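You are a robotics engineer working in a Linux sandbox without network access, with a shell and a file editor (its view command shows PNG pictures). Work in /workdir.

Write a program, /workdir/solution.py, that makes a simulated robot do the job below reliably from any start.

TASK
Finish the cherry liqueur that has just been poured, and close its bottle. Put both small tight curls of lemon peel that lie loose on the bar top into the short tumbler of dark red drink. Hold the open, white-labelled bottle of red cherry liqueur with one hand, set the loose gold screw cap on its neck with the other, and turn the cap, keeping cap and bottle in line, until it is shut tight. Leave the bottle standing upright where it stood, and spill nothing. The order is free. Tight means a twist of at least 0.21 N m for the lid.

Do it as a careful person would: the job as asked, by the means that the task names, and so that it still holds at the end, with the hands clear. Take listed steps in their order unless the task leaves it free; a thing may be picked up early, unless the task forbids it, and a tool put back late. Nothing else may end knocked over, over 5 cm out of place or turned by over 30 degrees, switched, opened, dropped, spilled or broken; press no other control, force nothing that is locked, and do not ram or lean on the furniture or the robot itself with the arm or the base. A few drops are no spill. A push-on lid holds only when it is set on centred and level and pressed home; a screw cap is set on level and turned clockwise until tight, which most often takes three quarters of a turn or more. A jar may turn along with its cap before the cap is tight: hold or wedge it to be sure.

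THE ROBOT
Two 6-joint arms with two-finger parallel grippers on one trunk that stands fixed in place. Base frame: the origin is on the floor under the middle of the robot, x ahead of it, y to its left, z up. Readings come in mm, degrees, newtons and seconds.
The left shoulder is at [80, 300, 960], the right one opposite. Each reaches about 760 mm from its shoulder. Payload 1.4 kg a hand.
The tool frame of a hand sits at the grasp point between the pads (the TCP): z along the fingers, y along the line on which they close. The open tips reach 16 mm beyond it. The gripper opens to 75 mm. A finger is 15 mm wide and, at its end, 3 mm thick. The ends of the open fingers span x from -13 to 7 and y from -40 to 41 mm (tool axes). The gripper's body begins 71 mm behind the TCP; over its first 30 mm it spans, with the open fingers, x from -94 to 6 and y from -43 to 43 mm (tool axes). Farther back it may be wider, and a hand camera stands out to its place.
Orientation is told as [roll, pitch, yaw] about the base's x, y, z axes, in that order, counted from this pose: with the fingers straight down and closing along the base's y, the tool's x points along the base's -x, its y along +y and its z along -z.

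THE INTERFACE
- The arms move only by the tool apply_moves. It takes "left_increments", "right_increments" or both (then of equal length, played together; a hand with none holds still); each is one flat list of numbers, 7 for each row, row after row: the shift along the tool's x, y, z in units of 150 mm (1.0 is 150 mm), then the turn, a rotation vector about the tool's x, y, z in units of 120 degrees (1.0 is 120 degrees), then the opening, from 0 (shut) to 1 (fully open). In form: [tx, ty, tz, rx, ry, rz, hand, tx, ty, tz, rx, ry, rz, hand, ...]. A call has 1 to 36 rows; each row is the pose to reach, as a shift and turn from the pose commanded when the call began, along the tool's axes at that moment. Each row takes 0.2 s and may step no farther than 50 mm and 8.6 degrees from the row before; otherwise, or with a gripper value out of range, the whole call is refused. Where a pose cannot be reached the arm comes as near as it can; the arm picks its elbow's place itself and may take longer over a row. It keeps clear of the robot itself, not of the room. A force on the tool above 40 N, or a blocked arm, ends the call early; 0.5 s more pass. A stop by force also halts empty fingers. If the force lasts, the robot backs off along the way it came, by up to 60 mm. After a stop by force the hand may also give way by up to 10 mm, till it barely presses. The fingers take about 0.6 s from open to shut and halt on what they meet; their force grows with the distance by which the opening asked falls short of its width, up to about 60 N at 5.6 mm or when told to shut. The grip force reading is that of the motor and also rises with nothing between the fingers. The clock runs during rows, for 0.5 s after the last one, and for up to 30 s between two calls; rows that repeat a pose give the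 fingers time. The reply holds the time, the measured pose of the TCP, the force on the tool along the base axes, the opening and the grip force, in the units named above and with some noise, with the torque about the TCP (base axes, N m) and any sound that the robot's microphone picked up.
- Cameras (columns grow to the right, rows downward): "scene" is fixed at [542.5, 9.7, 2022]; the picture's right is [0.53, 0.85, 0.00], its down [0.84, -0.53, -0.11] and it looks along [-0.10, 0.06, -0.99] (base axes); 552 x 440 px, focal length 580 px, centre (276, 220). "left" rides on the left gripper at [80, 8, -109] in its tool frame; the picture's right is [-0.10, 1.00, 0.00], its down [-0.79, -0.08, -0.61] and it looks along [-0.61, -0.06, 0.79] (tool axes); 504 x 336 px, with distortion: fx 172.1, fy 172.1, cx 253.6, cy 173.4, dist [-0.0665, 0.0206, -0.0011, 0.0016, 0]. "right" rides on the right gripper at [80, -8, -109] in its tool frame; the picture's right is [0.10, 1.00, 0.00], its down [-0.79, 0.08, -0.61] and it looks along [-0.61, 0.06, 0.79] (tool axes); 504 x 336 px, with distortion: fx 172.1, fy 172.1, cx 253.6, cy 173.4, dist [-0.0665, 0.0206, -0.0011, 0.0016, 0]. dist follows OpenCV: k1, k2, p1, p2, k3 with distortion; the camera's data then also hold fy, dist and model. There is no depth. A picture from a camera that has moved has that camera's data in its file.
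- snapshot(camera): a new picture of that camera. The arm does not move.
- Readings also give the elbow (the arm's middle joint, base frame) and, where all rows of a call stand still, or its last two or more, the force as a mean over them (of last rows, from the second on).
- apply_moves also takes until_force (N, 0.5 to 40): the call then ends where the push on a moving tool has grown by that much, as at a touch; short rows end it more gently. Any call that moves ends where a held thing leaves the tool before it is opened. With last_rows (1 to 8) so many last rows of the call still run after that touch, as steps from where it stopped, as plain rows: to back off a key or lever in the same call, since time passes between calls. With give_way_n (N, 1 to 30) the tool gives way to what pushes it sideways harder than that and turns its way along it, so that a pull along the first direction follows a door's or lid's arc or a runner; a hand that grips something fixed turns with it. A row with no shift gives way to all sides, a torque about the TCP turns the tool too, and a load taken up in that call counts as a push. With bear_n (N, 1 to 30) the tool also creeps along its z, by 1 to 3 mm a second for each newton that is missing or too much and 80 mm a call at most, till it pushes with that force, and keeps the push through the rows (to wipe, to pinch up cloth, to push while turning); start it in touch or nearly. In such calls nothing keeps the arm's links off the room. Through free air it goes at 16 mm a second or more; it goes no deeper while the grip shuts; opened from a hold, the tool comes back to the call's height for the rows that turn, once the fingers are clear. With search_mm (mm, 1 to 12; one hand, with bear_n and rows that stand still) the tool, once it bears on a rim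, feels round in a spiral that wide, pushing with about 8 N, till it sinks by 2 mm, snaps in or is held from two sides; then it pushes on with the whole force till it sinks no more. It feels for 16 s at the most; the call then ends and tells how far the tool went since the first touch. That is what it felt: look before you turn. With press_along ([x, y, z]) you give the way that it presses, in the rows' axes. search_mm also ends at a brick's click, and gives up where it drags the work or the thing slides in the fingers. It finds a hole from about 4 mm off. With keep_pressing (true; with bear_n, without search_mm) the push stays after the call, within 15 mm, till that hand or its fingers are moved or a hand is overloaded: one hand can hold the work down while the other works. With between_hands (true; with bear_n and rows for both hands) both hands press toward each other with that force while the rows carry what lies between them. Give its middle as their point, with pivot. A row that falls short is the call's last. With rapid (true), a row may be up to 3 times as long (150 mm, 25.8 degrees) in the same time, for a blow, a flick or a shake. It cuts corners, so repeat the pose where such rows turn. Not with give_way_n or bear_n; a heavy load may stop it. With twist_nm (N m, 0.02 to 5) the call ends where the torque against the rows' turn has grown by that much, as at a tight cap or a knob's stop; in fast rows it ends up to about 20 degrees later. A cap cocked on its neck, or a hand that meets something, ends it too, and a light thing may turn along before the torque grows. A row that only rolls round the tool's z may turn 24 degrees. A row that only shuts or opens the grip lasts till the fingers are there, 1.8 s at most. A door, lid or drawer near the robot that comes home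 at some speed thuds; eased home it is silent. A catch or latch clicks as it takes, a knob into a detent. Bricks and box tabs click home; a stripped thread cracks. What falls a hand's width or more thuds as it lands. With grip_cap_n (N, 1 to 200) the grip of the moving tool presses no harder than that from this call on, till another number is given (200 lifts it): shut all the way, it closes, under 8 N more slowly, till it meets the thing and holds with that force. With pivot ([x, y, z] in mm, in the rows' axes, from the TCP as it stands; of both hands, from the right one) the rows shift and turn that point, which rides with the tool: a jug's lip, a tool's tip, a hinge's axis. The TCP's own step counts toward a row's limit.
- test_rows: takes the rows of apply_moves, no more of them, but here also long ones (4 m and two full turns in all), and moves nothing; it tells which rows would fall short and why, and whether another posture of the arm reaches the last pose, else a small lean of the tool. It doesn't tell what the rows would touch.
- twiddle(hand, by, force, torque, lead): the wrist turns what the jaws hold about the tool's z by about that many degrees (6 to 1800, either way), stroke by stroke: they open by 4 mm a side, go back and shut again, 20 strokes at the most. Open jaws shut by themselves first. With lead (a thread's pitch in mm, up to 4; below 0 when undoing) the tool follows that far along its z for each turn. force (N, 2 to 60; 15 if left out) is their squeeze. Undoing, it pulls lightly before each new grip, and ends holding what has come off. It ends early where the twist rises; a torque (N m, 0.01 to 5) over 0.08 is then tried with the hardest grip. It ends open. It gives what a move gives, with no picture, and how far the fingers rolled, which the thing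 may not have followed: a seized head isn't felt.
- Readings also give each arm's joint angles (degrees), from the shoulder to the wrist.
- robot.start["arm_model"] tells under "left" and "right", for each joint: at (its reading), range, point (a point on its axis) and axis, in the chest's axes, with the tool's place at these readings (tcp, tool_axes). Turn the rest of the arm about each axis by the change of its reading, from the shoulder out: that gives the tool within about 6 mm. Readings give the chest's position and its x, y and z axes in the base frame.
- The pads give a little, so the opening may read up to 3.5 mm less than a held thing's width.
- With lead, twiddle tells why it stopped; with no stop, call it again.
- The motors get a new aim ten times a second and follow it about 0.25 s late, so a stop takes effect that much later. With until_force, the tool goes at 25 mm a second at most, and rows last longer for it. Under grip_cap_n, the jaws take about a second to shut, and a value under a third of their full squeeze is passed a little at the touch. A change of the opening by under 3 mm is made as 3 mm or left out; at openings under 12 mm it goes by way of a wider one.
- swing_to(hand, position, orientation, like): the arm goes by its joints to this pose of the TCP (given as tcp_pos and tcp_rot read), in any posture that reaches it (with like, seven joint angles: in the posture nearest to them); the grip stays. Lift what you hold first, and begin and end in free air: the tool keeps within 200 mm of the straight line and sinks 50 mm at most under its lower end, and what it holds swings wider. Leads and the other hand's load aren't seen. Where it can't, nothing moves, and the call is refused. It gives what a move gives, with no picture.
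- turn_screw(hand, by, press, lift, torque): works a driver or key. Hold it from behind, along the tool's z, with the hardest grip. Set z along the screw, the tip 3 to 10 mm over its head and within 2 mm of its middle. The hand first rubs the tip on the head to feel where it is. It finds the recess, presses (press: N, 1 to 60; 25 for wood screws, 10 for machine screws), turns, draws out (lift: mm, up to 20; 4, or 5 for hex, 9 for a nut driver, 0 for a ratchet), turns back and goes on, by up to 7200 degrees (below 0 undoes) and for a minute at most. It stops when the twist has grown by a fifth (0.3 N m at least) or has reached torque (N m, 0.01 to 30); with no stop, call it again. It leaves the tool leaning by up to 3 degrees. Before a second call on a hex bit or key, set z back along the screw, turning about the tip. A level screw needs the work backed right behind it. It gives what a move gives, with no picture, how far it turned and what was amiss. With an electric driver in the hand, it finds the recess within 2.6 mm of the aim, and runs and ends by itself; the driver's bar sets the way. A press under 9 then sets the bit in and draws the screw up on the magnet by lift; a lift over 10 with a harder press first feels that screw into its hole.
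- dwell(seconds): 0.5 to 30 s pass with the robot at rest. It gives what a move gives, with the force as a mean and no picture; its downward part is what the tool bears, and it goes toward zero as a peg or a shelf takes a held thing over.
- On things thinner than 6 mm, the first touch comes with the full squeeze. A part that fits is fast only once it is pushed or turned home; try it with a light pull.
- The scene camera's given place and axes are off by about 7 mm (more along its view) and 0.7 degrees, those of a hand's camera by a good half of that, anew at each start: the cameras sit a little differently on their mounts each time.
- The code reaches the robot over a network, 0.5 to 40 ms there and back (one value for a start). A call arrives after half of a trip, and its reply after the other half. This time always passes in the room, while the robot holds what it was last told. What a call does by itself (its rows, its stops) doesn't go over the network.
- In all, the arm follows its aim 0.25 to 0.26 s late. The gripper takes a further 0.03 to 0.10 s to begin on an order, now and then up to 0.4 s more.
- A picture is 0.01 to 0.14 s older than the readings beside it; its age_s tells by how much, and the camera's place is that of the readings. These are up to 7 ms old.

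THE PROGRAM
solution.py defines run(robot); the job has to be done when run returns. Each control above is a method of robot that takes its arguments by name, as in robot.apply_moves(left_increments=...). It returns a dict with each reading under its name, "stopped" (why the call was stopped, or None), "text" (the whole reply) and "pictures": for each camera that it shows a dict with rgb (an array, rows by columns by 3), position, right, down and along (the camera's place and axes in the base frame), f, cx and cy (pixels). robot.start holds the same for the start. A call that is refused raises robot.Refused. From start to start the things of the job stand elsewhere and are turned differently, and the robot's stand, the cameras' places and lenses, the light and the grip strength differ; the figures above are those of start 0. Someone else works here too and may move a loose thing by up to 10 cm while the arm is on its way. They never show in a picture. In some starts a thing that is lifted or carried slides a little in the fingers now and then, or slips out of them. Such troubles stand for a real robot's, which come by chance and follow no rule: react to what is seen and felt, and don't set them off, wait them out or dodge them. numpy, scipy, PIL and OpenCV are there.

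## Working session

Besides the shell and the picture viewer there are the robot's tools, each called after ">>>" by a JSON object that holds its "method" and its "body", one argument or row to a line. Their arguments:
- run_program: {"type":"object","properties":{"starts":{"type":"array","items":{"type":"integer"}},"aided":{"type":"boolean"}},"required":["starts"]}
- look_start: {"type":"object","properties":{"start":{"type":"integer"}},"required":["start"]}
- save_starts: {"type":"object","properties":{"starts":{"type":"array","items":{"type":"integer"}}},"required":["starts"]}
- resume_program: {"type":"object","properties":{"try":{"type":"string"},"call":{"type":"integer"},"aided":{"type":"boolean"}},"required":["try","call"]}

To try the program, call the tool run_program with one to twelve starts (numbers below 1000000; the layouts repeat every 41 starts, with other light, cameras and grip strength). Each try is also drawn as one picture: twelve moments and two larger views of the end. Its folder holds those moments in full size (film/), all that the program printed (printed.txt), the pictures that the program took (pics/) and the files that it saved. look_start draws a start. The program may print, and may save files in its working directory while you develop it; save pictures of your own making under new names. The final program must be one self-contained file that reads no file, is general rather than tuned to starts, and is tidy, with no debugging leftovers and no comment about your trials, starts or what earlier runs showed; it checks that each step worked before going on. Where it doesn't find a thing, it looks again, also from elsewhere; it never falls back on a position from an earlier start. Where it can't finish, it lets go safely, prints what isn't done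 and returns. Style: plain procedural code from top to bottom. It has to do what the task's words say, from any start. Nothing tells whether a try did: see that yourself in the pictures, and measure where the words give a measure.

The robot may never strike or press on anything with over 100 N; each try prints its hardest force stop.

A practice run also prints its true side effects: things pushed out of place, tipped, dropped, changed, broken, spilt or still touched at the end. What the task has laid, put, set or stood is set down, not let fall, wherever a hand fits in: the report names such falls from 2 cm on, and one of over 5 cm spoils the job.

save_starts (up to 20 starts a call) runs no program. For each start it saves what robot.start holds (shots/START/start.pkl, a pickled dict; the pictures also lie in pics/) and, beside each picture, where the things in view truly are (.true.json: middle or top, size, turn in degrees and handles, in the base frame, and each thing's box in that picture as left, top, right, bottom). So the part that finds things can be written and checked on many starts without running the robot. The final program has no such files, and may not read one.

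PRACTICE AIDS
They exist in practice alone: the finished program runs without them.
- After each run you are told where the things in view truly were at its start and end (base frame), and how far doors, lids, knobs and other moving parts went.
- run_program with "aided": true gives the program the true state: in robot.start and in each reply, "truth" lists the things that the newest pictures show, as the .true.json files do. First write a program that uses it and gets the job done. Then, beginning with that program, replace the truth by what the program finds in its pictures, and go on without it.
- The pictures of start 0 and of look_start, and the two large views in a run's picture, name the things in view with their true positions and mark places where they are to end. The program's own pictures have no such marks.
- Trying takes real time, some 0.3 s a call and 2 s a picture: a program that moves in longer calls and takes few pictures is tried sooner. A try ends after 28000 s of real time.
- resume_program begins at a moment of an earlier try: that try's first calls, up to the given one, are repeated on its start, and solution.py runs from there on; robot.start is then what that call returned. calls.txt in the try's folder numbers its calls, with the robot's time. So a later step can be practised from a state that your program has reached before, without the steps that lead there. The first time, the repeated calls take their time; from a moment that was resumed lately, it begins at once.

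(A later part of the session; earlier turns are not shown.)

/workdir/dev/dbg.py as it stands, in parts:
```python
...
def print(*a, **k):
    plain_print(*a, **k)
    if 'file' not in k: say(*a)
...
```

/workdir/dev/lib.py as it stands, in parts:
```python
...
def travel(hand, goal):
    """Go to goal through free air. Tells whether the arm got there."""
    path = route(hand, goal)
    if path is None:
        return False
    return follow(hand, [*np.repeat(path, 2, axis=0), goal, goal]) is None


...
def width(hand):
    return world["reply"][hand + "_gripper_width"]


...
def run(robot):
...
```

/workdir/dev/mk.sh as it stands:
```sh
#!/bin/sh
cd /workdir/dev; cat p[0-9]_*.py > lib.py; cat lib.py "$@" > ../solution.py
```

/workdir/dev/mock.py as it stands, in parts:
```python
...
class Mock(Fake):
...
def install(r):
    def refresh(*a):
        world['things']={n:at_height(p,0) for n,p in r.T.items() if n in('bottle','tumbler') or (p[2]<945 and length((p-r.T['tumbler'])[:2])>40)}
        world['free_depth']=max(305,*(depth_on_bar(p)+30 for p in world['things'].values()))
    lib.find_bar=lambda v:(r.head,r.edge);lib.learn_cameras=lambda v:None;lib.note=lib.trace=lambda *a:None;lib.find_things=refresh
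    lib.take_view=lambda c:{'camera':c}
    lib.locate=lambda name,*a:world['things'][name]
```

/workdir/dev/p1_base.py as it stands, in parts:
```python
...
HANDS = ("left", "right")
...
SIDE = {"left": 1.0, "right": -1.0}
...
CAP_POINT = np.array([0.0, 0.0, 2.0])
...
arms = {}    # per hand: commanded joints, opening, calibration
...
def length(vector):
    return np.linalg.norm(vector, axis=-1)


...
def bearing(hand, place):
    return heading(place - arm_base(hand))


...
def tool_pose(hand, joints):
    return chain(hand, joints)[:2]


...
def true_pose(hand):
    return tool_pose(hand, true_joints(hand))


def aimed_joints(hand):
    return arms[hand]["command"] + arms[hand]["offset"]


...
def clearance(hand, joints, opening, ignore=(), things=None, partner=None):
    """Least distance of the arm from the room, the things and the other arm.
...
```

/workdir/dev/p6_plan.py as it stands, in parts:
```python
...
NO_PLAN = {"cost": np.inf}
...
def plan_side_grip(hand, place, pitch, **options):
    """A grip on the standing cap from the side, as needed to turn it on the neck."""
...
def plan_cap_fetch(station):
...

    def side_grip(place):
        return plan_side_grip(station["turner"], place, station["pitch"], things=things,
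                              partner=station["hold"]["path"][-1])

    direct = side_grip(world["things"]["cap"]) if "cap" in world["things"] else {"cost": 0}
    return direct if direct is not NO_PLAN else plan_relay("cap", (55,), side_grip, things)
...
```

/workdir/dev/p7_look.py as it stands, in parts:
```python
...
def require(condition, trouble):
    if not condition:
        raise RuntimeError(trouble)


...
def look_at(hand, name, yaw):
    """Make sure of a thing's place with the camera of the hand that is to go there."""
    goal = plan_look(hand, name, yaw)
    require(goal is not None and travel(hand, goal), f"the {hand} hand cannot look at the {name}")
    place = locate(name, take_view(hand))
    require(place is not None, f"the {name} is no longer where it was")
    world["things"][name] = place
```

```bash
        move(hand, pose(np.linspace(heading(true_pose(hand)[1][:, 2]), yaws[0], 8), SEATED_HEIGHT))
        settle(hand, pose(yaws[0], SEATED_HEIGHT - 1))
        trim = aimed_joints(hand) - pose(yaws[0], SEATED_HEIGHT - 1)
        grasp(hand, "cap", force=200)
        hard = 0
        for yaw in np.arange(yaws[0] - 10, yaws[-1] - 1, -10):
            move(hand, pose(np.linspace(yaw + 10, yaw, 4)[1:], SEATED_HEIGHT - 4) + trim)
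            require(holds(hand) and holds(OTHER[hand]), "a hand lost its hold")
            turned += 10
            if len(free) < 6:
                free.append(twist_between(hand))
            hard = hard + 1 if twist_between(hand) - np.median(free) > TIGHT_TWIST else 0
            trace(hand, turned)
            if hard == 2:
                break
        tight_grips = tight_grips + 1 if hard == 2 else 0
    world["tight"] = True


def close_bottle(station):
    """Hold the bottle where it stands, and with the other hand set the cap on and screw it down."""
    turner, holder, pitch = station["turner"], OTHER[station["turner"]], station["pitch"]
    take_neck(lambda: station["hold"])
    neck = station["place"]
    yaws = plan_strokes(turner, neck, pitch, None)[:19]
    require(len(yaws) >= 5, "there is no room to turn the cap")
    if "cap" in world["things"]:
        pick("cap", lambda place: plan_side_grip(turner, place, pitch))
        yaw, slope = grid(yaws, (60, 30, 10))
        plan = plan_approach(turner, at_height(neck, HOVER_HEIGHT), CAP_POINT, (yaw, pitch, 0, slope),
                             0.05 * np.abs(yaw - bearing(turner, neck)) - 0.04 * slope, 32, 5, 12, distance=50.0)
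        reach(plan)
        note(turner, "hover")
        require(holds(turner), "the cap slipped out of the fingers")
        neck = seat_cap(turner, neck, plan["yaw"], pitch)
    else:
        reach(plan_approach(turner, at_height(neck, SEATED_HEIGHT), CAP_POINT, (yaws, pitch, 0, 0),
                            np.abs(yaws - np.median(yaws)), CAP_OPENING, 3, 3))
    tighten_cap(turner, neck, yaws, pitch)
    leave_neck(turner)
    leave_neck(holder)


# -------------------------------------------------------------------- the job

def look_round():
    for hand in HANDS:
        park(hand)
        set_grip(hand, FULL_OPENING)
    views = survey()
    if not world["calibrated"]:
        learn_cameras(views)
    find_things(views)


def undone():
    """What is still to do, by the last look round."""
    astray = world["home"] is not None and length(world["things"]["bottle"] - world["home"]) > 20
    left = {"the curls are not both in the drink": loose_curls() or world["curls_added"] < 2,
            "the cap is not on tight": "cap" in world["things"] or not world["tight"],
            "the bottle is not back in its place": astray}
    return [task for task, open_still in left.items() if open_still]


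def work():
    """Go on with the job, up to where it needs a new look round."""
    while loose_curls():
        add_curl()
    if "cap" in world["things"] or not world["tight"]:
        station = plan_capping()
        require(station is not NO_PLAN, "no way was found to cap the bottle")
        if station["place"] is not world["things"]["bottle"]:
            return carry_bottle(station["place"], 0)
        fetch = plan_cap_fetch(station)
        if "spot" in fetch:
            relay(fetch, "cap")
        close_bottle(station)
    if world["home"] is not None and length(world["things"]["bottle"] - world["home"]) > 20:
        carry_bottle(world["home"], -world["bottle_turn"])


def run(robot):
    begin(robot)
    world["bar_heading"], world["bar_edge"] = find_bar(make_view("scene", robot.start["pictures"]["scene"]))
    for hand in HANDS:
        leave_start(hand)
    for _ in range(8):
        try:
            let_go()
            look_round()
            if not undone():
                print("Done.")
                return
            work()
        except (RuntimeError, robot.Refused) as trouble:
            print("Trouble:", trouble)
    let_go()
    print("Not done:", "; ".join(undone()))
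E
python3 - <<'E'
s=open('/workdir/dev/p6_plan.py').read()
s=s.replace('''def carry_line(hand, start, end, yaws, pitch, lift):
    """Joints that take the gripped neck from over start to over end while the hand turns through yaws."""
    share = np.linspace(0, 1, 3 + int(length(end - start) / 25))
''','''def carry_line(hand, start, end, yaws, pitch, lift, share):
    """Joints for the gripped neck at each share of its way, on which the hand turns through yaws."""
''')
s=s.replace('''grip["pitch"], 20)''','''grip["pitch"], 20, np.linspace(0, 1, 12))''')
s=s.replace('''    direct = side_grip(world["things"]["cap"])
''','''    direct = side_grip(world["things"]["cap"]) if "cap" in world["things"] else {"cost": 0}
''')
open('/workdir/dev/p6_plan.py','w').write(s)
s=open('/workdir/dev/p1_base.py').read()
s=s.replace('''"opening": FULL_OPENING, "load": None, "way_out": None}''','''"opening": FULL_OPENING,
                      "load": None, "source": None, "way_out": None}''')
open('/workdir/dev/p1_base.py','w').write(s)
s=open('/workdir/dev/p7_look.py').read()
s=s.replace('''                                 world["bar_edge"] + np.arange(-40.0, 41), (3, 6))[1]
''','''                                 world["bar_edge"] + np.arange(-40.0, 41), (3, 6))[1]
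    world["calibrated"] = True
''')
s=s.replace('''        return found if score > 0.2 and length(found - place) < 16 else None''','''        return place if score > 0.2 and length(found - place) < 13 else None''')
open('/workdir/dev/p7_look.py','w').write(s)
E
cat > dbg.py <<'E'


# ======== DEBUG
import pickle, time
np.set_printoptions(suppress=True, precision=1, linewidth=220)
NAMES = {'liqueur bottle': 'bottle', 'tumbler': 'tumbler', 'lid': 'cap', 'lemon twist': 'curl'}
LOG = []; CALLS = [0]; LAST = {}; DETAIL = open('detail.txt', 'w')
def say(*a): print(f"[{CALLS[0]} {world['reply']['clock']:.0f}]", *a, file=DETAIL, flush=True)
plain_print = print
def print(*a, **k):
    plain_print(*a, **k)
    if 'file' not in k: say(*a)
def truths(r):
    T = {}
    for x in r.get('truth', []):
        if x['name'] in NAMES: T.setdefault(NAMES[x['name']], []).append(np.array(x['centre'] + [x['yaw'], x['tilt']]))
    return T
def truth_now(camera='scene'): return truths(world['robot'].snapshot(camera=camera))
class Counting:
    def __init__(s, robot): s.robot = robot; s.start = robot.start; s.Refused = robot.Refused; s.last = None
    def apply_moves(s, **k): CALLS[0] += 1; return s.robot.apply_moves(**k)
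    def dwell(s, **k): CALLS[0] += 1; return s.robot.dwell(**k)
    def snapshot(s, **k):
        CALLS[0] += 1; s.last = s.robot.snapshot(**k)
        for n, L in truths(s.last).items():
            for t in L:
                old = LAST.setdefault(n, [])
                if not old or min(length((t - o)[:3]) + 0.5 * abs(t[4] - o[4]) for o in old) > 5:
                    say('   TRUTH', n, t); old.append(t)
        return s.last
def keep(view, **k):
    v = {a: b for a, b in view.items() if a in ('camera', 'lens', 'distortion', 'place', 'axes', 'arms', 'openings', 'mount')}
    v['rgb'] = view['rgb'].astype(np.uint8)
    v['state'] = pickle.dumps((arms, {a: b for a, b in world.items() if a not in ('robot', 'reply')}))
    v.update(k, call=CALLS[0])
    with open('log.pkl', 'ab') as f: pickle.dump(v, f)
plain_view = take_view
def take_view(camera):
    v = plain_view(camera); v['truth'] = truths(world['robot'].last); keep(v, tag=world.get('tag', ''), truth=v['truth']); return v
def tagged(f, tag):
    def g(*a, **k):
        world['tag'] = tag(*a); say(world['tag'])
        try: return f(*a, **k)
        finally: world['tag'] = ''
    return g
survey = tagged(survey, lambda *a: 'survey'); look_at = tagged(look_at, lambda h, n, *a: 'look ' + n)
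note = tagged(lambda hand, tag: take_view(hand), lambda h, t: t)
def nearest(name, p):
    T = LAST.get(name.split()[0], [])
    return (p - min(T[-3:], key=lambda t: length((t[:3] - p)[:2]))[:3])[:2] if T and p is not None else p
plain_locate = locate
def locate(name, view, *a):
    p = plain_locate(name, view, *a); say('  locate', name, view['camera'], 'err', nearest(name, p), 'old', nearest(name, world['things'][name])); return p
plain_find = find_things
def find_things(views):
    plain_find(views); say('  found', {n: nearest(n, p).round().tolist() for n, p in world['things'].items()})
plain_grasp = grasp
def grasp(hand, name, **k):
    try: plain_grasp(hand, name, **k)
    finally: say('  grasp', name, hand, 'w', width(hand), 'F', world['reply'][hand + '_gripper_force'], 'tcp', true_pose(hand)[0])
plain_follow = follow
def follow(hand, path, step=40.0, **options):
    r = plain_follow(hand, path, step, **options)
    if r: print('  STOP', hand, r[:90])
    return r
plain_seat = seat_cap
def seat_cap(hand, neck, *a):
    c = CALLS[0]; n = plain_seat(hand, neck, *a); say('  seated', CALLS[0] - c, 'calls, shift', n - neck, 'height', cap_middle(hand)[2] - 920); note(hand, 'seated'); return n
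def trace(hand, turned):
    r = world['reply']; say('    turn', turned, 'M %.2f %.2f' % (r[hand + '_moment'][2], r[OTHER[hand] + '_moment'][2]), width(hand), cap_middle(hand))
plain_run = run
def run(robot): plain_run(Counting(robot))
def resume(robot, run, call):
    f = open(f'/workdir/runs/{run}/log.pkl', 'rb')
    while True:
        v = pickle.load(f)
        if v['call'] == call: break
    a, w = pickle.loads(v['state']); arms.update(a); world.update(w, robot=Counting(robot)); CALLS[0] = call; world['reply'] = world['robot'].dwell(seconds=0.5)
E
python3 - <<'E'
s=open('/workdir/dev/mock.py').read()
s=s.replace("r['clock']=s.rows*.2+s.calls*.5","r['clock']=s.rows*.2+s.calls*.5;r.setdefault('left_moment',np.zeros(3));r.setdefault('right_moment',np.zeros(3))")
s=s.replace("<3 and s.T[n][2]<920+255","<5 and s.T[n][2]<920+255")
s=s.replace("np.array([0,0,.4 if s.twist>300 else .1])","np.array([0,0,.8 if s.twist>300 else .1])")
s=s.replace("lib.learn_cameras=lambda v:None;","lib.learn_cameras=lambda v:None;lib.note=lib.trace=lambda *a:None;")
s=s.replace("        if inc[-1,6]>0: s.held.pop(h,None)\n","""        if inc[-1,6]>0:
            n=s.held.pop(h,[''])[0]
            if n.startswith('curl'): s.T[n][2]=930
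""")
s=s.replace("            s.floor+=","            if n=='cap' and s.T[n][2]<920+249 and s.T[n][2]>920+230: r[h+'_tcp_pos']=r[h+'_tcp_pos']+[0,0,920+249-s.T[n][2]];s.lift=920+249-s.T[n][2]\n            s.floor+=")
s=s.replace("        n0=len(s.log);","        if getattr(s,'lift',0): s.r=dict(s.r);s.r[s.lh+'_tcp_pos']=s.r[s.lh+'_tcp_pos']-[0,0,s.lift];s.lift=0\n        s.lh=h;n0=len(s.log);")
s=s.replace("assert ((Q>JOINT_LOW-4)&(Q<JOINT_HIGH+4)).all(),Q","assert ((Q>JOINT_LOW-4)&(Q<JOINT_HIGH+4)).all(),Q.round()")
open('/workdir/dev/mock.py','w').write(s)
E
cat > t34.py <<'E'
from mock import *
from multiprocessing import Pool
import io,contextlib,traceback
def one(s):
    r=Mock(s);install(r);b=r.T['bottle'].copy();t=time.time();out=io.StringIO();n=[0]
    plain=lib.__dict__.setdefault('plain_survey',lib.survey)
    def survey(): n[0]+=1;return plain()
    lib.survey=survey
    with contextlib.redirect_stdout(out):
        try: lib.run(r)
        except Exception: print(traceback.format_exc()[-700:])
    return f"{s} surveys {n[0]} calls {r.calls} t {r.rows*.2+r.calls*.5:.0f} cpu {time.time()-t:.0f} floor {r.floor} b {(r.T['bottle']-b)[:2]} turn {world['bottle_turn']:.0f} "+out.getvalue().replace('\n',' | ')
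with Pool(2) as p:
    for l in p.imap(one,map(int,sys.argv[1:]) if sys.argv[1:] else range(41)): print(l,flush=True)
E
sh mk.sh dbg.py; OMP_NUM_THREADS=1 timeout 570 python3 t34.py
```

```text
0 surveys 8 calls 462 t 1049 cpu 21 floor 0 b [0. 0.] turn 0 Trouble: the cap does not sit on the neck | Trouble: the cap does not sit on the neck | Trouble: the cap does not sit on the neck | Trouble: the cap does not sit on the neck | Trouble: the cap does not sit on the neck | Trouble: the cap does not sit on the neck | Trouble: the cap does not sit on the neck | Trouble: the cap does not sit on the neck | Not done: the cap is not on tight | 
1 surveys 8 calls 442 t 980 cpu 18 floor 0 b [-68.  27.] turn 0 Trouble: the cap does not sit on the neck | Trouble: the cap does not sit on the neck | Trouble: the cap does not sit on the neck | Trouble: the cap does not sit on the neck | Trouble: the cap does not sit on the neck | Trouble: the cap does not sit on the neck | Trouble: the cap does not sit on the neck | Not done: the cap is not on tight; the bottle is not back in its place | 
2 surveys 8 calls 462 t 1026 cpu 18 floor 0 b [0. 0.] turn 0 Trouble: the cap does not sit on the neck | Trouble: the cap does not sit on the neck | Trouble: the cap does not sit on the neck | Trouble: the cap does not sit on the neck | Trouble: the cap does not sit on the neck | Trouble: the cap does not sit on the neck | Trouble: the cap does not sit on the neck | Trouble: the cap does not sit on the neck | Not done: the cap is not on tight | 
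3 surveys 8 calls 442 t 977 cpu 18 floor 0 b [-132.   16.] turn 0 Trouble: the cap does not sit on the neck | Trouble: the cap does not sit on the neck | Trouble: the cap does not sit on the neck | Trouble: the cap does not sit on the neck | Trouble: the cap does not sit on the neck | Trouble: the cap does not sit on the neck | Trouble: the cap does not sit on the neck | Not done: the cap is not on tight; the bottle is not back in its place | 
4 surveys 8 calls 294 t 582 cpu 15 floor 0 b [0. 0.] turn 0 Trouble: the right hand cannot look at the cap | Trouble: the right hand cannot look at the cap | Trouble: the right hand cannot look at the cap | Trouble: the right hand cannot look at the cap | Trouble: the right hand cannot look at the cap | Trouble: the right hand cannot look at the cap | Trouble: the right hand cannot look at the cap | Trouble: the right hand cannot look at the cap | Not done: the cap is not on tight | 
5 surveys 8 calls 442 t 1038 cpu 27 floor 98 b [-128.   23.] turn 0 Trouble: the cap does not sit on the neck | Trouble: the cap does not sit on the neck | Trouble: the cap does not sit on the neck | Trouble: the cap does not sit on the neck | Trouble: the cap does not sit on the neck | Trouble: the cap does not sit on the neck | Trouble: the cap does not sit on the neck | Not done: the cap is not on tight; the bottle is not back in its place | 
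6 surveys 8 calls 462 t 1028 cpu 26 floor 0 b [0. 0.] turn 0 Trouble: the cap does not sit on the neck | Trouble: the cap does not sit on the neck | Trouble: the cap does not sit on the neck | Trouble: the cap does not sit on the neck | Trouble: the cap does not sit on the neck | Trouble: the cap does not sit on the neck | Trouble: the cap does not sit on the neck | Trouble: the cap does not sit on the neck | Not done: the cap is not on tight | 
7 surveys 8 calls 462 t 1024 cpu 20 floor 0 b [0. 0.] turn 0 Trouble: the cap does not sit on the neck | Trouble: the cap does not sit on the neck | Trouble: the cap does not sit on the neck | Trouble: the cap does not sit on the neck | Trouble: the cap does not sit on the neck | Trouble: the cap does not sit on the neck | Trouble: the cap does not sit on the neck | Trouble: the cap does not sit on the neck | Not done: the cap is not on tight | 
8 surveys 8 calls 462 t 1055 cpu 20 floor 0 b [0. 0.] turn 0 Trouble: the cap does not sit on the neck | Trouble: the cap does not sit on the neck | Trouble: the cap does not sit on the neck | Trouble: the cap does not sit on the neck | Trouble: the cap does not sit on the neck | Trouble: the cap does not sit on the neck | Trouble: the cap does not sit on the neck | Trouble: the cap does not sit on the neck | Not done: the cap is not on tight | 
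9 surveys 8 calls 462 t 1024 cpu 18 floor 0 b [0. 0.] turn 0 Trouble: the cap does not sit on the neck | Trouble: the cap does not sit on the neck | Trouble: the cap does not sit on the neck | Trouble: the cap does not sit on the neck | Trouble: the cap does not sit on the neck | Trouble: the cap does not sit on the neck | Trouble: the cap does not sit on the neck | Trouble: the cap does not sit on the neck | Not done: the cap is not on tight | 
10 surveys 8 calls 442 t 977 cpu 16 floor 0 b [-190.   -8.] turn 0 Trouble: the cap does not sit on the neck | Trouble: the cap does not sit on the neck | Trouble: the cap does not sit on the neck | Trouble: the cap does not sit on the neck | Trouble: the cap does not sit on the neck | Trouble: the cap does not sit on the neck | Trouble: the cap does not sit on the neck | Not done: the cap is not on tight; the bottle is not back in its place | 
11 surveys 8 calls 442 t 980 cpu 18 floor 0 b [-142.  -83.] turn 0 Trouble: the cap does not sit on the neck | Trouble: the cap does not sit on the neck | Trouble: the cap does not sit on the neck | Trouble: the cap does not sit on the neck | Trouble: the cap does not sit on the neck | Trouble: the cap does not sit on the neck | Trouble: the cap does not sit on the neck | Not done: the cap is not on tight; the bottle is not back in its place | 
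12 surveys 8 calls 462 t 1052 cpu 20 floor 0 b [0. 0.] turn 0 Trouble: the cap does not sit on the neck | Trouble: the cap does not sit on the neck | Trouble: the cap does not sit on the neck | Trouble: the cap does not sit on the neck | Trouble: the cap does not sit on the neck | Trouble: the cap does not sit on the neck | Trouble: the cap does not sit on the neck | Trouble: the cap does not sit on the neck | Not done: the cap is not on tight | 
13 surveys 8 calls 462 t 1016 cpu 21 floor 0 b [0. 0.] turn 0 Trouble: the cap does not sit on the neck | Trouble: the cap does not sit on the neck | Trouble: the cap does not sit on the neck | Trouble: the cap does not sit on the neck | Trouble: the cap does not sit on the neck | Trouble: the cap does not sit on the neck | Trouble: the cap does not sit on the neck | Trouble: the cap does not sit on the neck | Not done: the cap is not on tight | 
14 surveys 8 calls 462 t 1036 cpu 24 floor 0 b [0. 0.] turn 0 Trouble: the cap does not sit on the neck | Trouble: the cap does not sit on the neck | Trouble: the cap does not sit on the neck | Trouble: the cap does not sit on the neck | Trouble: the cap does not sit on the neck | Trouble: the cap does not sit on the neck | Trouble: the cap does not sit on the neck | Trouble: the cap does not sit on the neck | Not done: the cap is not on tight | 
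15 surveys 8 calls 442 t 1002 cpu 23 floor 0 b [-68. -92.] turn 0 Trouble: the cap does not sit on the neck | Trouble: the cap does not sit on the neck | Trouble: the cap does not sit on the neck | Trouble: the cap does not sit on the neck | Trouble: the cap does not sit on the neck | Trouble: the cap does not sit on the neck | Trouble: the cap does not sit on the neck | Not done: the cap is not on tight; the bottle is not back in its place | 
16 surveys 8 calls 442 t 1013 cpu 23 floor 35 b [-122.   26.] turn 0 Trouble: the cap does not sit on the neck | Trouble: the cap does not sit on the neck | Trouble: the cap does not sit on the neck | Trouble: the cap does not sit on the neck | Trouble: the cap does not sit on the neck | Trouble: the cap does not sit on the neck | Trouble: the cap does not sit on the neck | Not done: the cap is not on tight; the bottle is not back in its place | 
17 surveys 8 calls 462 t 1051 cpu 24 floor 0 b [0. 0.] turn 0 Trouble: the cap does not sit on the neck | Trouble: the cap does not sit on the neck | Trouble: the cap does not sit on the neck | Trouble: the cap does not sit on the neck | Trouble: the cap does not sit on the neck | Trouble: the cap does not sit on the neck | Trouble: the cap does not sit on the neck | Trouble: the cap does not sit on the neck | Not done: the cap is not on tight | 
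18 surveys 8 calls 442 t 978 cpu 24 floor 0 b [-118.  -11.] turn 0 Trouble: the cap does not sit on the neck | Trouble: the cap does not sit on the neck | Trouble: the cap does not sit on the neck | Trouble: the cap does not sit on the neck | Trouble: the cap does not sit on the neck | Trouble: the cap does not sit on the neck | Trouble: the cap does not sit on the neck | Not done: the cap is not on tight; the bottle is not back in its place | 
19 surveys 8 calls 462 t 1019 cpu 20 floor 0 b [0. 0.] turn 0 Trouble: the cap does not sit on the neck | Trouble: the cap does not sit on the neck | Trouble: the cap does not sit on the neck | Trouble: the cap does not sit on the neck | Trouble: the cap does not sit on the neck | Trouble: the cap does not sit on the neck | Trouble: the cap does not sit on the neck | Trouble: the cap does not sit on the neck | Not done: the cap is not on tight | 
20 surveys 8 calls 462 t 1022 cpu 18 floor 0 b [0. 0.] turn 0 Trouble: the cap does not sit on the neck | Trouble: the cap does not sit on the neck | Trouble: the cap does not sit on the neck | Trouble: the cap does not sit on the neck | Trouble: the cap does not sit on the neck | Trouble: the cap does not sit on the neck | Trouble: the cap does not sit on the neck | Trouble: the cap does not sit on the neck | Not done: the cap is not on tight | 
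21 surveys 8 calls 458 t 1061 cpu 19 floor 0 b [0. 0.] turn 0 Trouble: the cap does not sit on the neck | Trouble: the cap does not sit on the neck | Trouble: the cap does not sit on the neck | Trouble: the cap does not sit on the neck | Trouble: the cap does not sit on the neck | Trouble: the cap does not sit on the neck | Trouble: the cap does not sit on the neck | Trouble: the cap does not sit on the neck | Not done: the cap is not on tight | 
22 surveys 8 calls 424 t 980 cpu 26 floor 189 b [-141.  -32.] turn 0 Trouble: the cap does not sit on the neck | Trouble: the cap does not sit on the neck | Trouble: the cap does not sit on the neck | Trouble: the cap does not sit on the neck | Trouble: the cap does not sit on the neck | Trouble: the cap does not sit on the neck | Trouble: the cap does not sit on the neck | Not done: the curls are not both in the drink; the cap is not on tight; the bottle is not back in its place | 
23 surveys 8 calls 442 t 967 cpu 16 floor 0 b [-151.   -6.] turn 0 Trouble: the cap does not sit on the neck | Trouble: the cap does not sit on the neck | Trouble: the cap does not sit on the neck | Trouble: the cap does not sit on the neck | Trouble: the cap does not sit on the neck | Trouble: the cap does not sit on the neck | Trouble: the cap does not sit on the neck | Not done: the cap is not on tight; the bottle is not back in its place | 
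24 surveys 8 calls 442 t 982 cpu 17 floor 0 b [-111.  -42.] turn 0 Trouble: the cap does not sit on the neck | Trouble: the cap does not sit on the neck | Trouble: the cap does not sit on the neck | Trouble: the cap does not sit on the neck | Trouble: the cap does not sit on the neck | Trouble: the cap does not sit on the neck | Trouble: the cap does not sit on the neck | Not done: the cap is not on tight; the bottle is not back in its place | 
25 surveys 8 calls 434 t 994 cpu 19 floor 0 b [  25. -291.] turn 0 Trouble: the cap does not sit on the neck | Trouble: the cap does not sit on the neck | Trouble: the cap does not sit on the neck | Trouble: the cap does not sit on the neck | Trouble: the cap does not sit on the neck | Trouble: the cap does not sit on the neck | Trouble: the cap does not sit on the neck | Not done: the cap is not on tight; the bottle is not back in its place | 
26 surveys 8 calls 442 t 974 cpu 17 floor 0 b [-154.   69.] turn 0 Trouble: the cap does not sit on the neck | Trouble: the cap does not sit on the neck | Trouble: the cap does not sit on the neck | Trouble: the cap does not sit on the neck | Trouble: the cap does not sit on the neck | Trouble: the cap does not sit on the neck | Trouble: the cap does not sit on the neck | Not done: the cap is not on tight; the bottle is not back in its place | 
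27 surveys 8 calls 462 t 1043 cpu 19 floor 0 b [0. 0.] turn 0 Trouble: the cap does not sit on the neck | Trouble: the cap does not sit on the neck | Trouble: the cap does not sit on the neck | Trouble: the cap does not sit on the neck | Trouble: the cap does not sit on the neck | Trouble: the cap does not sit on the neck | Trouble: the cap does not sit on the neck | Trouble: the cap does not sit on the neck | Not done: the cap is not on tight | 
28 surveys 8 calls 442 t 979 cpu 16 floor 4 b [-191.   77.] turn 0 Trouble: the cap does not sit on the neck | Trouble: the cap does not sit on the neck | Trouble: the cap does not sit on the neck | Trouble: the cap does not sit on the neck | Trouble: the cap does not sit on the neck | Trouble: the cap does not sit on the neck | Trouble: the cap does not sit on the neck | Not done: the cap is not on tight; the bottle is not back in its place | 
29 surveys 8 calls 182 t 359 cpu 21 floor 0 b [0. 0.] turn 0 Trouble: the left hand cannot look at the tumbler | Trouble: the left hand cannot look at the tumbler | Trouble: the left hand cannot look at the tumbler | Trouble: the left hand cannot look at the tumbler | Trouble: the left hand cannot look at the tumbler | Trouble: the left hand cannot look at the tumbler | Trouble: the left hand cannot look at the tumbler | Trouble: the left hand cannot look at the tumbler | Not done: the curls are not both in the drink; the cap is not on tight | 
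30 surveys 8 calls 462 t 1060 cpu 28 floor 0 b [0. 0.] turn 0 Trouble: the cap does not sit on the neck | Trouble: the cap does not sit on the neck | Trouble: the cap does not sit on the neck | Trouble: the cap does not sit on the neck | Trouble: the cap does not sit on the neck | Trouble: the cap does not sit on the neck | Trouble: the cap does not sit on the neck | Trouble: the cap does not sit on the neck | Not done: the cap is not on tight | 
31 surveys 8 calls 462 t 1032 cpu 18 floor 0 b [0. 0.] turn 0 Trouble: the cap does not sit on the neck | Trouble: the cap does not sit on the neck | Trouble: the cap does not sit on the neck | Trouble: the cap does not sit on the neck | Trouble: the cap does not sit on the neck | Trouble: the cap does not sit on the neck | Trouble: the cap does not sit on the neck | Trouble: the cap does not sit on the neck | Not done: the cap is not on tight | 
32 surveys 8 calls 442 t 974 cpu 16 floor 0 b [-186.   -8.] turn 0 Trouble: the cap does not sit on the neck | Trouble: the cap does not sit on the neck | Trouble: the cap does not sit on the neck | Trouble: the cap does not sit on the neck | Trouble: the cap does not sit on the neck | Trouble: the cap does not sit on the neck | Trouble: the cap does not sit on the neck | Not done: the cap is not on tight; the bottle is not back in its place | 
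33 surveys 8 calls 295 t 583 cpu 17 floor 7 b [-119. -190.] turn 0 Trouble: the right hand cannot look at the cap | Trouble: the right hand cannot look at the cap | Trouble: the right hand cannot look at the cap | Trouble: the right hand cannot look at the cap | Trouble: the right hand cannot look at the cap | Trouble: the right hand cannot look at the cap | Trouble: the right hand cannot look at the cap | Not done: the cap is not on tight; the bottle is not back in its place | 
34 surveys 8 calls 442 t 997 cpu 19 floor 0 b [-108.   -4.] turn 0 Trouble: the cap does not sit on the neck | Trouble: the cap does not sit on the neck | Trouble: the cap does not sit on the neck | Trouble: the cap does not sit on the neck | Trouble: the cap does not sit on the neck | Trouble: the cap does not sit on the neck | Trouble: the cap does not sit on the neck | Not done: the cap is not on tight; the bottle is not back in its place | 
35 surveys 8 calls 462 t 1024 cpu 16 floor 0 b [0. 0.] turn 0 Trouble: the cap does not sit on the neck | Trouble: the cap does not sit on the neck | Trouble: the cap does not sit on the neck | Trouble: the cap does not sit on the neck | Trouble: the cap does not sit on the neck | Trouble: the cap does not sit on the neck | Trouble: the cap does not sit on the neck | Trouble: the cap does not sit on the neck | Not done: the cap is not on tight | 
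36 surveys 8 calls 442 t 979 cpu 16 floor 0 b [-143.  -15.] turn 0 Trouble: the cap does not sit on the neck | Trouble: the cap does not sit on the neck | Trouble: the cap does not sit on the neck | Trouble: the cap does not sit on the neck | Trouble: the cap does not sit on the neck | Trouble: the cap does not sit on the neck | Trouble: the cap does not sit on the neck | Not done: the cap is not on tight; the bottle is not back in its place | 
37 surveys 8 calls 462 t 1024 cpu 16 floor 0 b [0. 0.] turn 0 Trouble: the cap does not sit on the neck | Trouble: the cap does not sit on the neck | Trouble: the cap does not sit on the neck | Trouble: the cap does not sit on the neck | Trouble: the cap does not sit on the neck | Trouble: the cap does not sit on the neck | Trouble: the cap does not sit on the neck | Trouble: the cap does not sit on the neck | Not done: the cap is not on tight | 
38 surveys 8 calls 462 t 1027 cpu 18 floor 0 b [0. 0.] turn 0 Trouble: the cap does not sit on the neck | Trouble: the cap does not sit on the neck | Trouble: the cap does not sit on the neck | Trouble: the cap does not sit on the neck | Trouble: the cap does not sit on the neck | Trouble: the cap does not sit on the neck | Trouble: the cap does not sit on the neck | Trouble: the cap does not sit on the neck | Not done: the cap is not on tight | 
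39 surveys 8 calls 462 t 1077 cpu 36 floor 0 b [0. 0.] turn 0 Trouble: the cap does not sit on the neck | Trouble: the cap does not sit on the neck | Trouble: the cap does not sit on the neck | Trouble: the cap does not sit on the neck | Trouble: the cap does not sit on the neck | Trouble: the cap does not sit on the neck | Trouble: the cap does not sit on the neck | Trouble: the cap does not sit on the neck | Not done: the cap is not on tight | 
40 surveys 8 calls 462 t 1025 cpu 16 floor 0 b [0. 0.] turn 0 Trouble: the cap does not sit on the neck | Trouble: the cap does not sit on the neck | Trouble: the cap does not sit on the neck | Trouble: the cap does not sit on the neck | Trouble: the cap does not sit on the neck | Trouble: the cap does not sit on the neck | Trouble: the cap does not sit on the neck | Trouble: the cap does not sit on the neck | Not done: the cap is not on tight | 
```

```bash
cd /workdir/dev; python3 - <<'E'
s=open('p7_look.py').read()
s=s.replace('''    require(goal is not None and travel(hand, goal), f"the {hand} hand cannot look at the {name}")
''','''    if goal is None or not travel(hand, goal):
        return
''')
open('p7_look.py','w').write(s)
s=open('mock.py').read()
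s=s.replace("            if n=='cap' and s.T[n][2]<920+249 and s.T[n][2]>920+230: r[h+'_tcp_pos']=r[h+'_tcp_pos']+[0,0,920+249-s.T[n][2]];s.lift=920+249-s.T[n][2]\n","")
s=s.replace("    lib.take_view=","    lib.cap_middle=lambda h:np.maximum(true_pose(h)[0]+true_pose(h)[1]@CAP_POINT,[-1e4,-1e4,920+249])\n    lib.take_view=")
open('mock.py','w').write(s)
s=open('t34.py').read()
s=s.replace("out.getvalue().replace('\\n',' | ')","' | '.join(dict.fromkeys(out.getvalue().splitlines()))")
open('t34.py','w').write(s)
E
sh mk.sh dbg.py; OMP_NUM_THREADS=1 timeout 570 python3 t34.py 0 1 4 22
```

```text
0 surveys 8 calls 415 t 849 cpu 16 floor 0 b [0. 0.] turn 0 Trouble: the fingers missed the cap | Not done: the cap is not on tight
1 surveys 8 calls 408 t 811 cpu 14 floor 0 b [-68.  27.] turn 0 Trouble: the fingers missed the cap | Not done: the cap is not on tight; the bottle is not back in its place
4 surveys 8 calls 294 t 582 cpu 24 floor 0 b [0. 0.] turn 0 Trouble: the right hand did not get through | Not done: the cap is not on tight
22 surveys 8 calls 386 t 770 cpu 13 floor 15 b [-141.  -32.] turn 0 Trouble: the fingers missed the cap | Not done: the curls are not both in the drink; the cap is not on tight; the bottle is not back in its place
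```

```bash
cd /workdir/dev; cat > t35.py <<'E'
from mock import *
import traceback
s=int(sys.argv[1]);r=Mock(s);install(r)
def require(c,t):
    if not c:
        print(t,[f.name for f in traceback.extract_stack()[2:-1]],r.T,r.held.keys(),[true_pose(h)[0] for h in HANDS],[width(h) for h in HANDS]);sys.exit()
lib.require=require
pr=lib.route
def route(h,g):
    p=pr(h,g)
    if p is None: print('no route',h,aimed_joints(h),g,tool_pose(h,g)[0],clearance(h,np.array([aimed_joints(h),g]),arms[h]['opening']))
    return p
lib.route=route
lib.run(r)
E
python3 t35.py 0; python3 t35.py 4
```

```text
the fingers missed the cap ['work', 'close_bottle', 'tighten_cap', 'grasp'] {'curl 1': array([639., -68., 930.]), 'tumbler': array([639., -68., 966.]), 'curl 2': array([639., -68., 930.]), 'bottle': array([ 554.,   59., 1110.]), 'cap': array([ 554.,   59., 1151.])} dict_keys(['right']) [array([ 552.,   59., 1168.]), array([ 553.,   55., 1109.])] [np.float64(0.0), 24]
no route right [-25. -28. 110.  78.  76. -32.] [ 73.  61.  50.   3. 155.  22.] [377. 263. 952.] [126.  19.]
the right hand did not get through ['work', 'close_bottle', 'pick', 'come_near'] {'curl 1': array([ 428., -237.,  930.]), 'tumbler': array([ 428., -237.,  966.]), 'curl 2': array([ 428., -237.,  930.]), 'bottle': array([ 427.,  -37., 1110.]), 'cap': array([435., 270., 931.])} dict_keys(['left']) [array([ 426.,  -33., 1109.]), array([ 230., -360., 1050.])] [24, np.float64(54.0)]
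```

```bash
cd /workdir/dev; python3 - <<'E'
s=open('p6_plan.py').read()
s=s.replace('''    def side_grip(place):
        return plan_side_grip(''','''    def side_grip(place):
        holder = station["hold"]["hand"]
        if SIDE[holder] * (bearing(holder, place) - bearing(holder, station["place"])) > 0:
            return NO_PLAN
        return plan_side_grip(''')
open('p6_plan.py','w').write(s)
s=open('mock.py').read()
s=s.replace("            s.floor+=","            if n=='cap' and length((s.T[n]-s.T['bottle'])[:2])<8: s.T[n][2]=max(s.T[n][2],920+247)\n            s.floor+=")
open('mock.py','w').write(s)
E
sh mk.sh dbg.py; OMP_NUM_THREADS=1 timeout 570 python3 t34.py | cut -c1-200
```

```text
0 surveys 2 calls 177 t 334 cpu 6 floor 0 b [0. 0.] turn 0 Done.
1 surveys 3 calls 221 t 426 cpu 6 floor 0 b [-0.  0.] turn 0 Done.
2 surveys 2 calls 173 t 321 cpu 5 floor 0 b [0. 0.] turn 0 Done.
3 surveys 3 calls 225 t 432 cpu 5 floor 0 b [ 0. -0.] turn 0 Done.
4 surveys 2 calls 173 t 324 cpu 5 floor 0 b [0. 0.] turn 0 Done.
5 surveys 8 calls 297 t 589 cpu 10 floor 0 b [-128.   23.] turn 0 Trouble: the bottle cannot be held | Not done: the bottle is not back in its place
6 surveys 2 calls 177 t 326 cpu 6 floor 0 b [0. 0.] turn 0 Done.
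7 surveys 2 calls 181 t 334 cpu 5 floor 0 b [0. 0.] turn 0 Done.
8 surveys 2 calls 173 t 328 cpu 6 floor 0 b [0. 0.] turn 0 Done.
9 surveys 2 calls 177 t 326 cpu 4 floor 0 b [0. 0.] turn 0 Done.
10 surveys 3 calls 221 t 426 cpu 5 floor 0 b [-0. -0.] turn 0 Done.
11 surveys 3 calls 221 t 426 cpu 6 floor 0 b [-0. -0.] turn 0 Done.
12 surveys 2 calls 177 t 331 cpu 4 floor 0 b [0. 0.] turn 0 Done.
13 surveys 2 calls 177 t 323 cpu 4 floor 0 b [0. 0.] turn 0 Done.
14 surveys 2 calls 185 t 338 cpu 5 floor 0 b [0. 0.] turn 0 Done.
15 surveys 3 calls 217 t 427 cpu 6 floor 0 b [-0. -0.] turn 0 Done.
16 surveys 3 calls 216 t 422 cpu 6 floor 0 b [ 0. -0.] turn -20 Done.
17 surveys 2 calls 173 t 327 cpu 5 floor 0 b [0. 0.] turn 0 Done.
18 surveys 3 calls 217 t 419 cpu 6 floor 0 b [-0. -0.] turn 0 Done.
19 surveys 2 calls 185 t 334 cpu 4 floor 0 b [0. 0.] turn 0 Done.
20 surveys 2 calls 185 t 332 cpu 4 floor 0 b [0. 0.] turn 0 Done.
21 surveys 2 calls 169 t 326 cpu 5 floor 0 b [0. 0.] turn 0 Done.
22 surveys 8 calls 289 t 560 cpu 8 floor 0 b [ 0. -0.] turn 0 Not done: the curls are not both in the drink
23 surveys 3 calls 221 t 421 cpu 6 floor 0 b [-0. -0.] turn 0 Done.
24 surveys 3 calls 221 t 426 cpu 6 floor 0 b [-0. -0.] turn 0 Done.
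25 surveys 3 calls 218 t 432 cpu 8 floor 0 b [-0. -0.] turn 20 Done.
26 surveys 3 calls 217 t 416 cpu 6 floor 0 b [ 0. -0.] turn 0 Done.
27 surveys 2 calls 173 t 322 cpu 5 floor 0 b [0. 0.] turn 0 Done.
28 surveys 4 calls 243 t 469 cpu 6 floor 4 b [0. 0.] turn 0 Trouble: the bottle cannot be held | Done.
29 surveys 8 calls 286 t 567 cpu 34 floor 0 b [0. 0.] turn 0 Trouble: the left hand did not get through | Not done: the curls are not both in the drink; the cap is not on tight
30 surveys 2 calls 173 t 336 cpu 9 floor 0 b [0. 0.] turn 0 Done.
31 surveys 2 calls 173 t 320 cpu 5 floor 0 b [0. 0.] turn 0 Done.
32 surveys 3 calls 217 t 418 cpu 7 floor 0 b [-0. -0.] turn 0 Done.
33 surveys 8 calls 184 t 357 cpu 16 floor 7 b [0. 0.] turn 0 Trouble: no way was found to cap the bottle | Not done: the cap is not on tight
34 surveys 3 calls 216 t 419 cpu 7 floor 0 b [-0. -0.] turn 0 Done.
35 surveys 2 calls 173 t 319 cpu 5 floor 0 b [0. 0.] turn 0 Done.
36 surveys 3 calls 221 t 424 cpu 6 floor 0 b [-0. -0.] turn 0 Done.
37 surveys 2 calls 173 t 318 cpu 5 floor 0 b [0. 0.] turn 0 Done.
38 surveys 2 calls 177 t 330 cpu 5 floor 0 b [0. 0.] turn 0 Done.
39 surveys 2 calls 172 t 327 cpu 5 floor 0 b [0. 0.] turn 0 Done.
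40 surveys 2 calls 181 t 333 cpu 5 floor 0 b [0. 0.] turn 0 Done.
```

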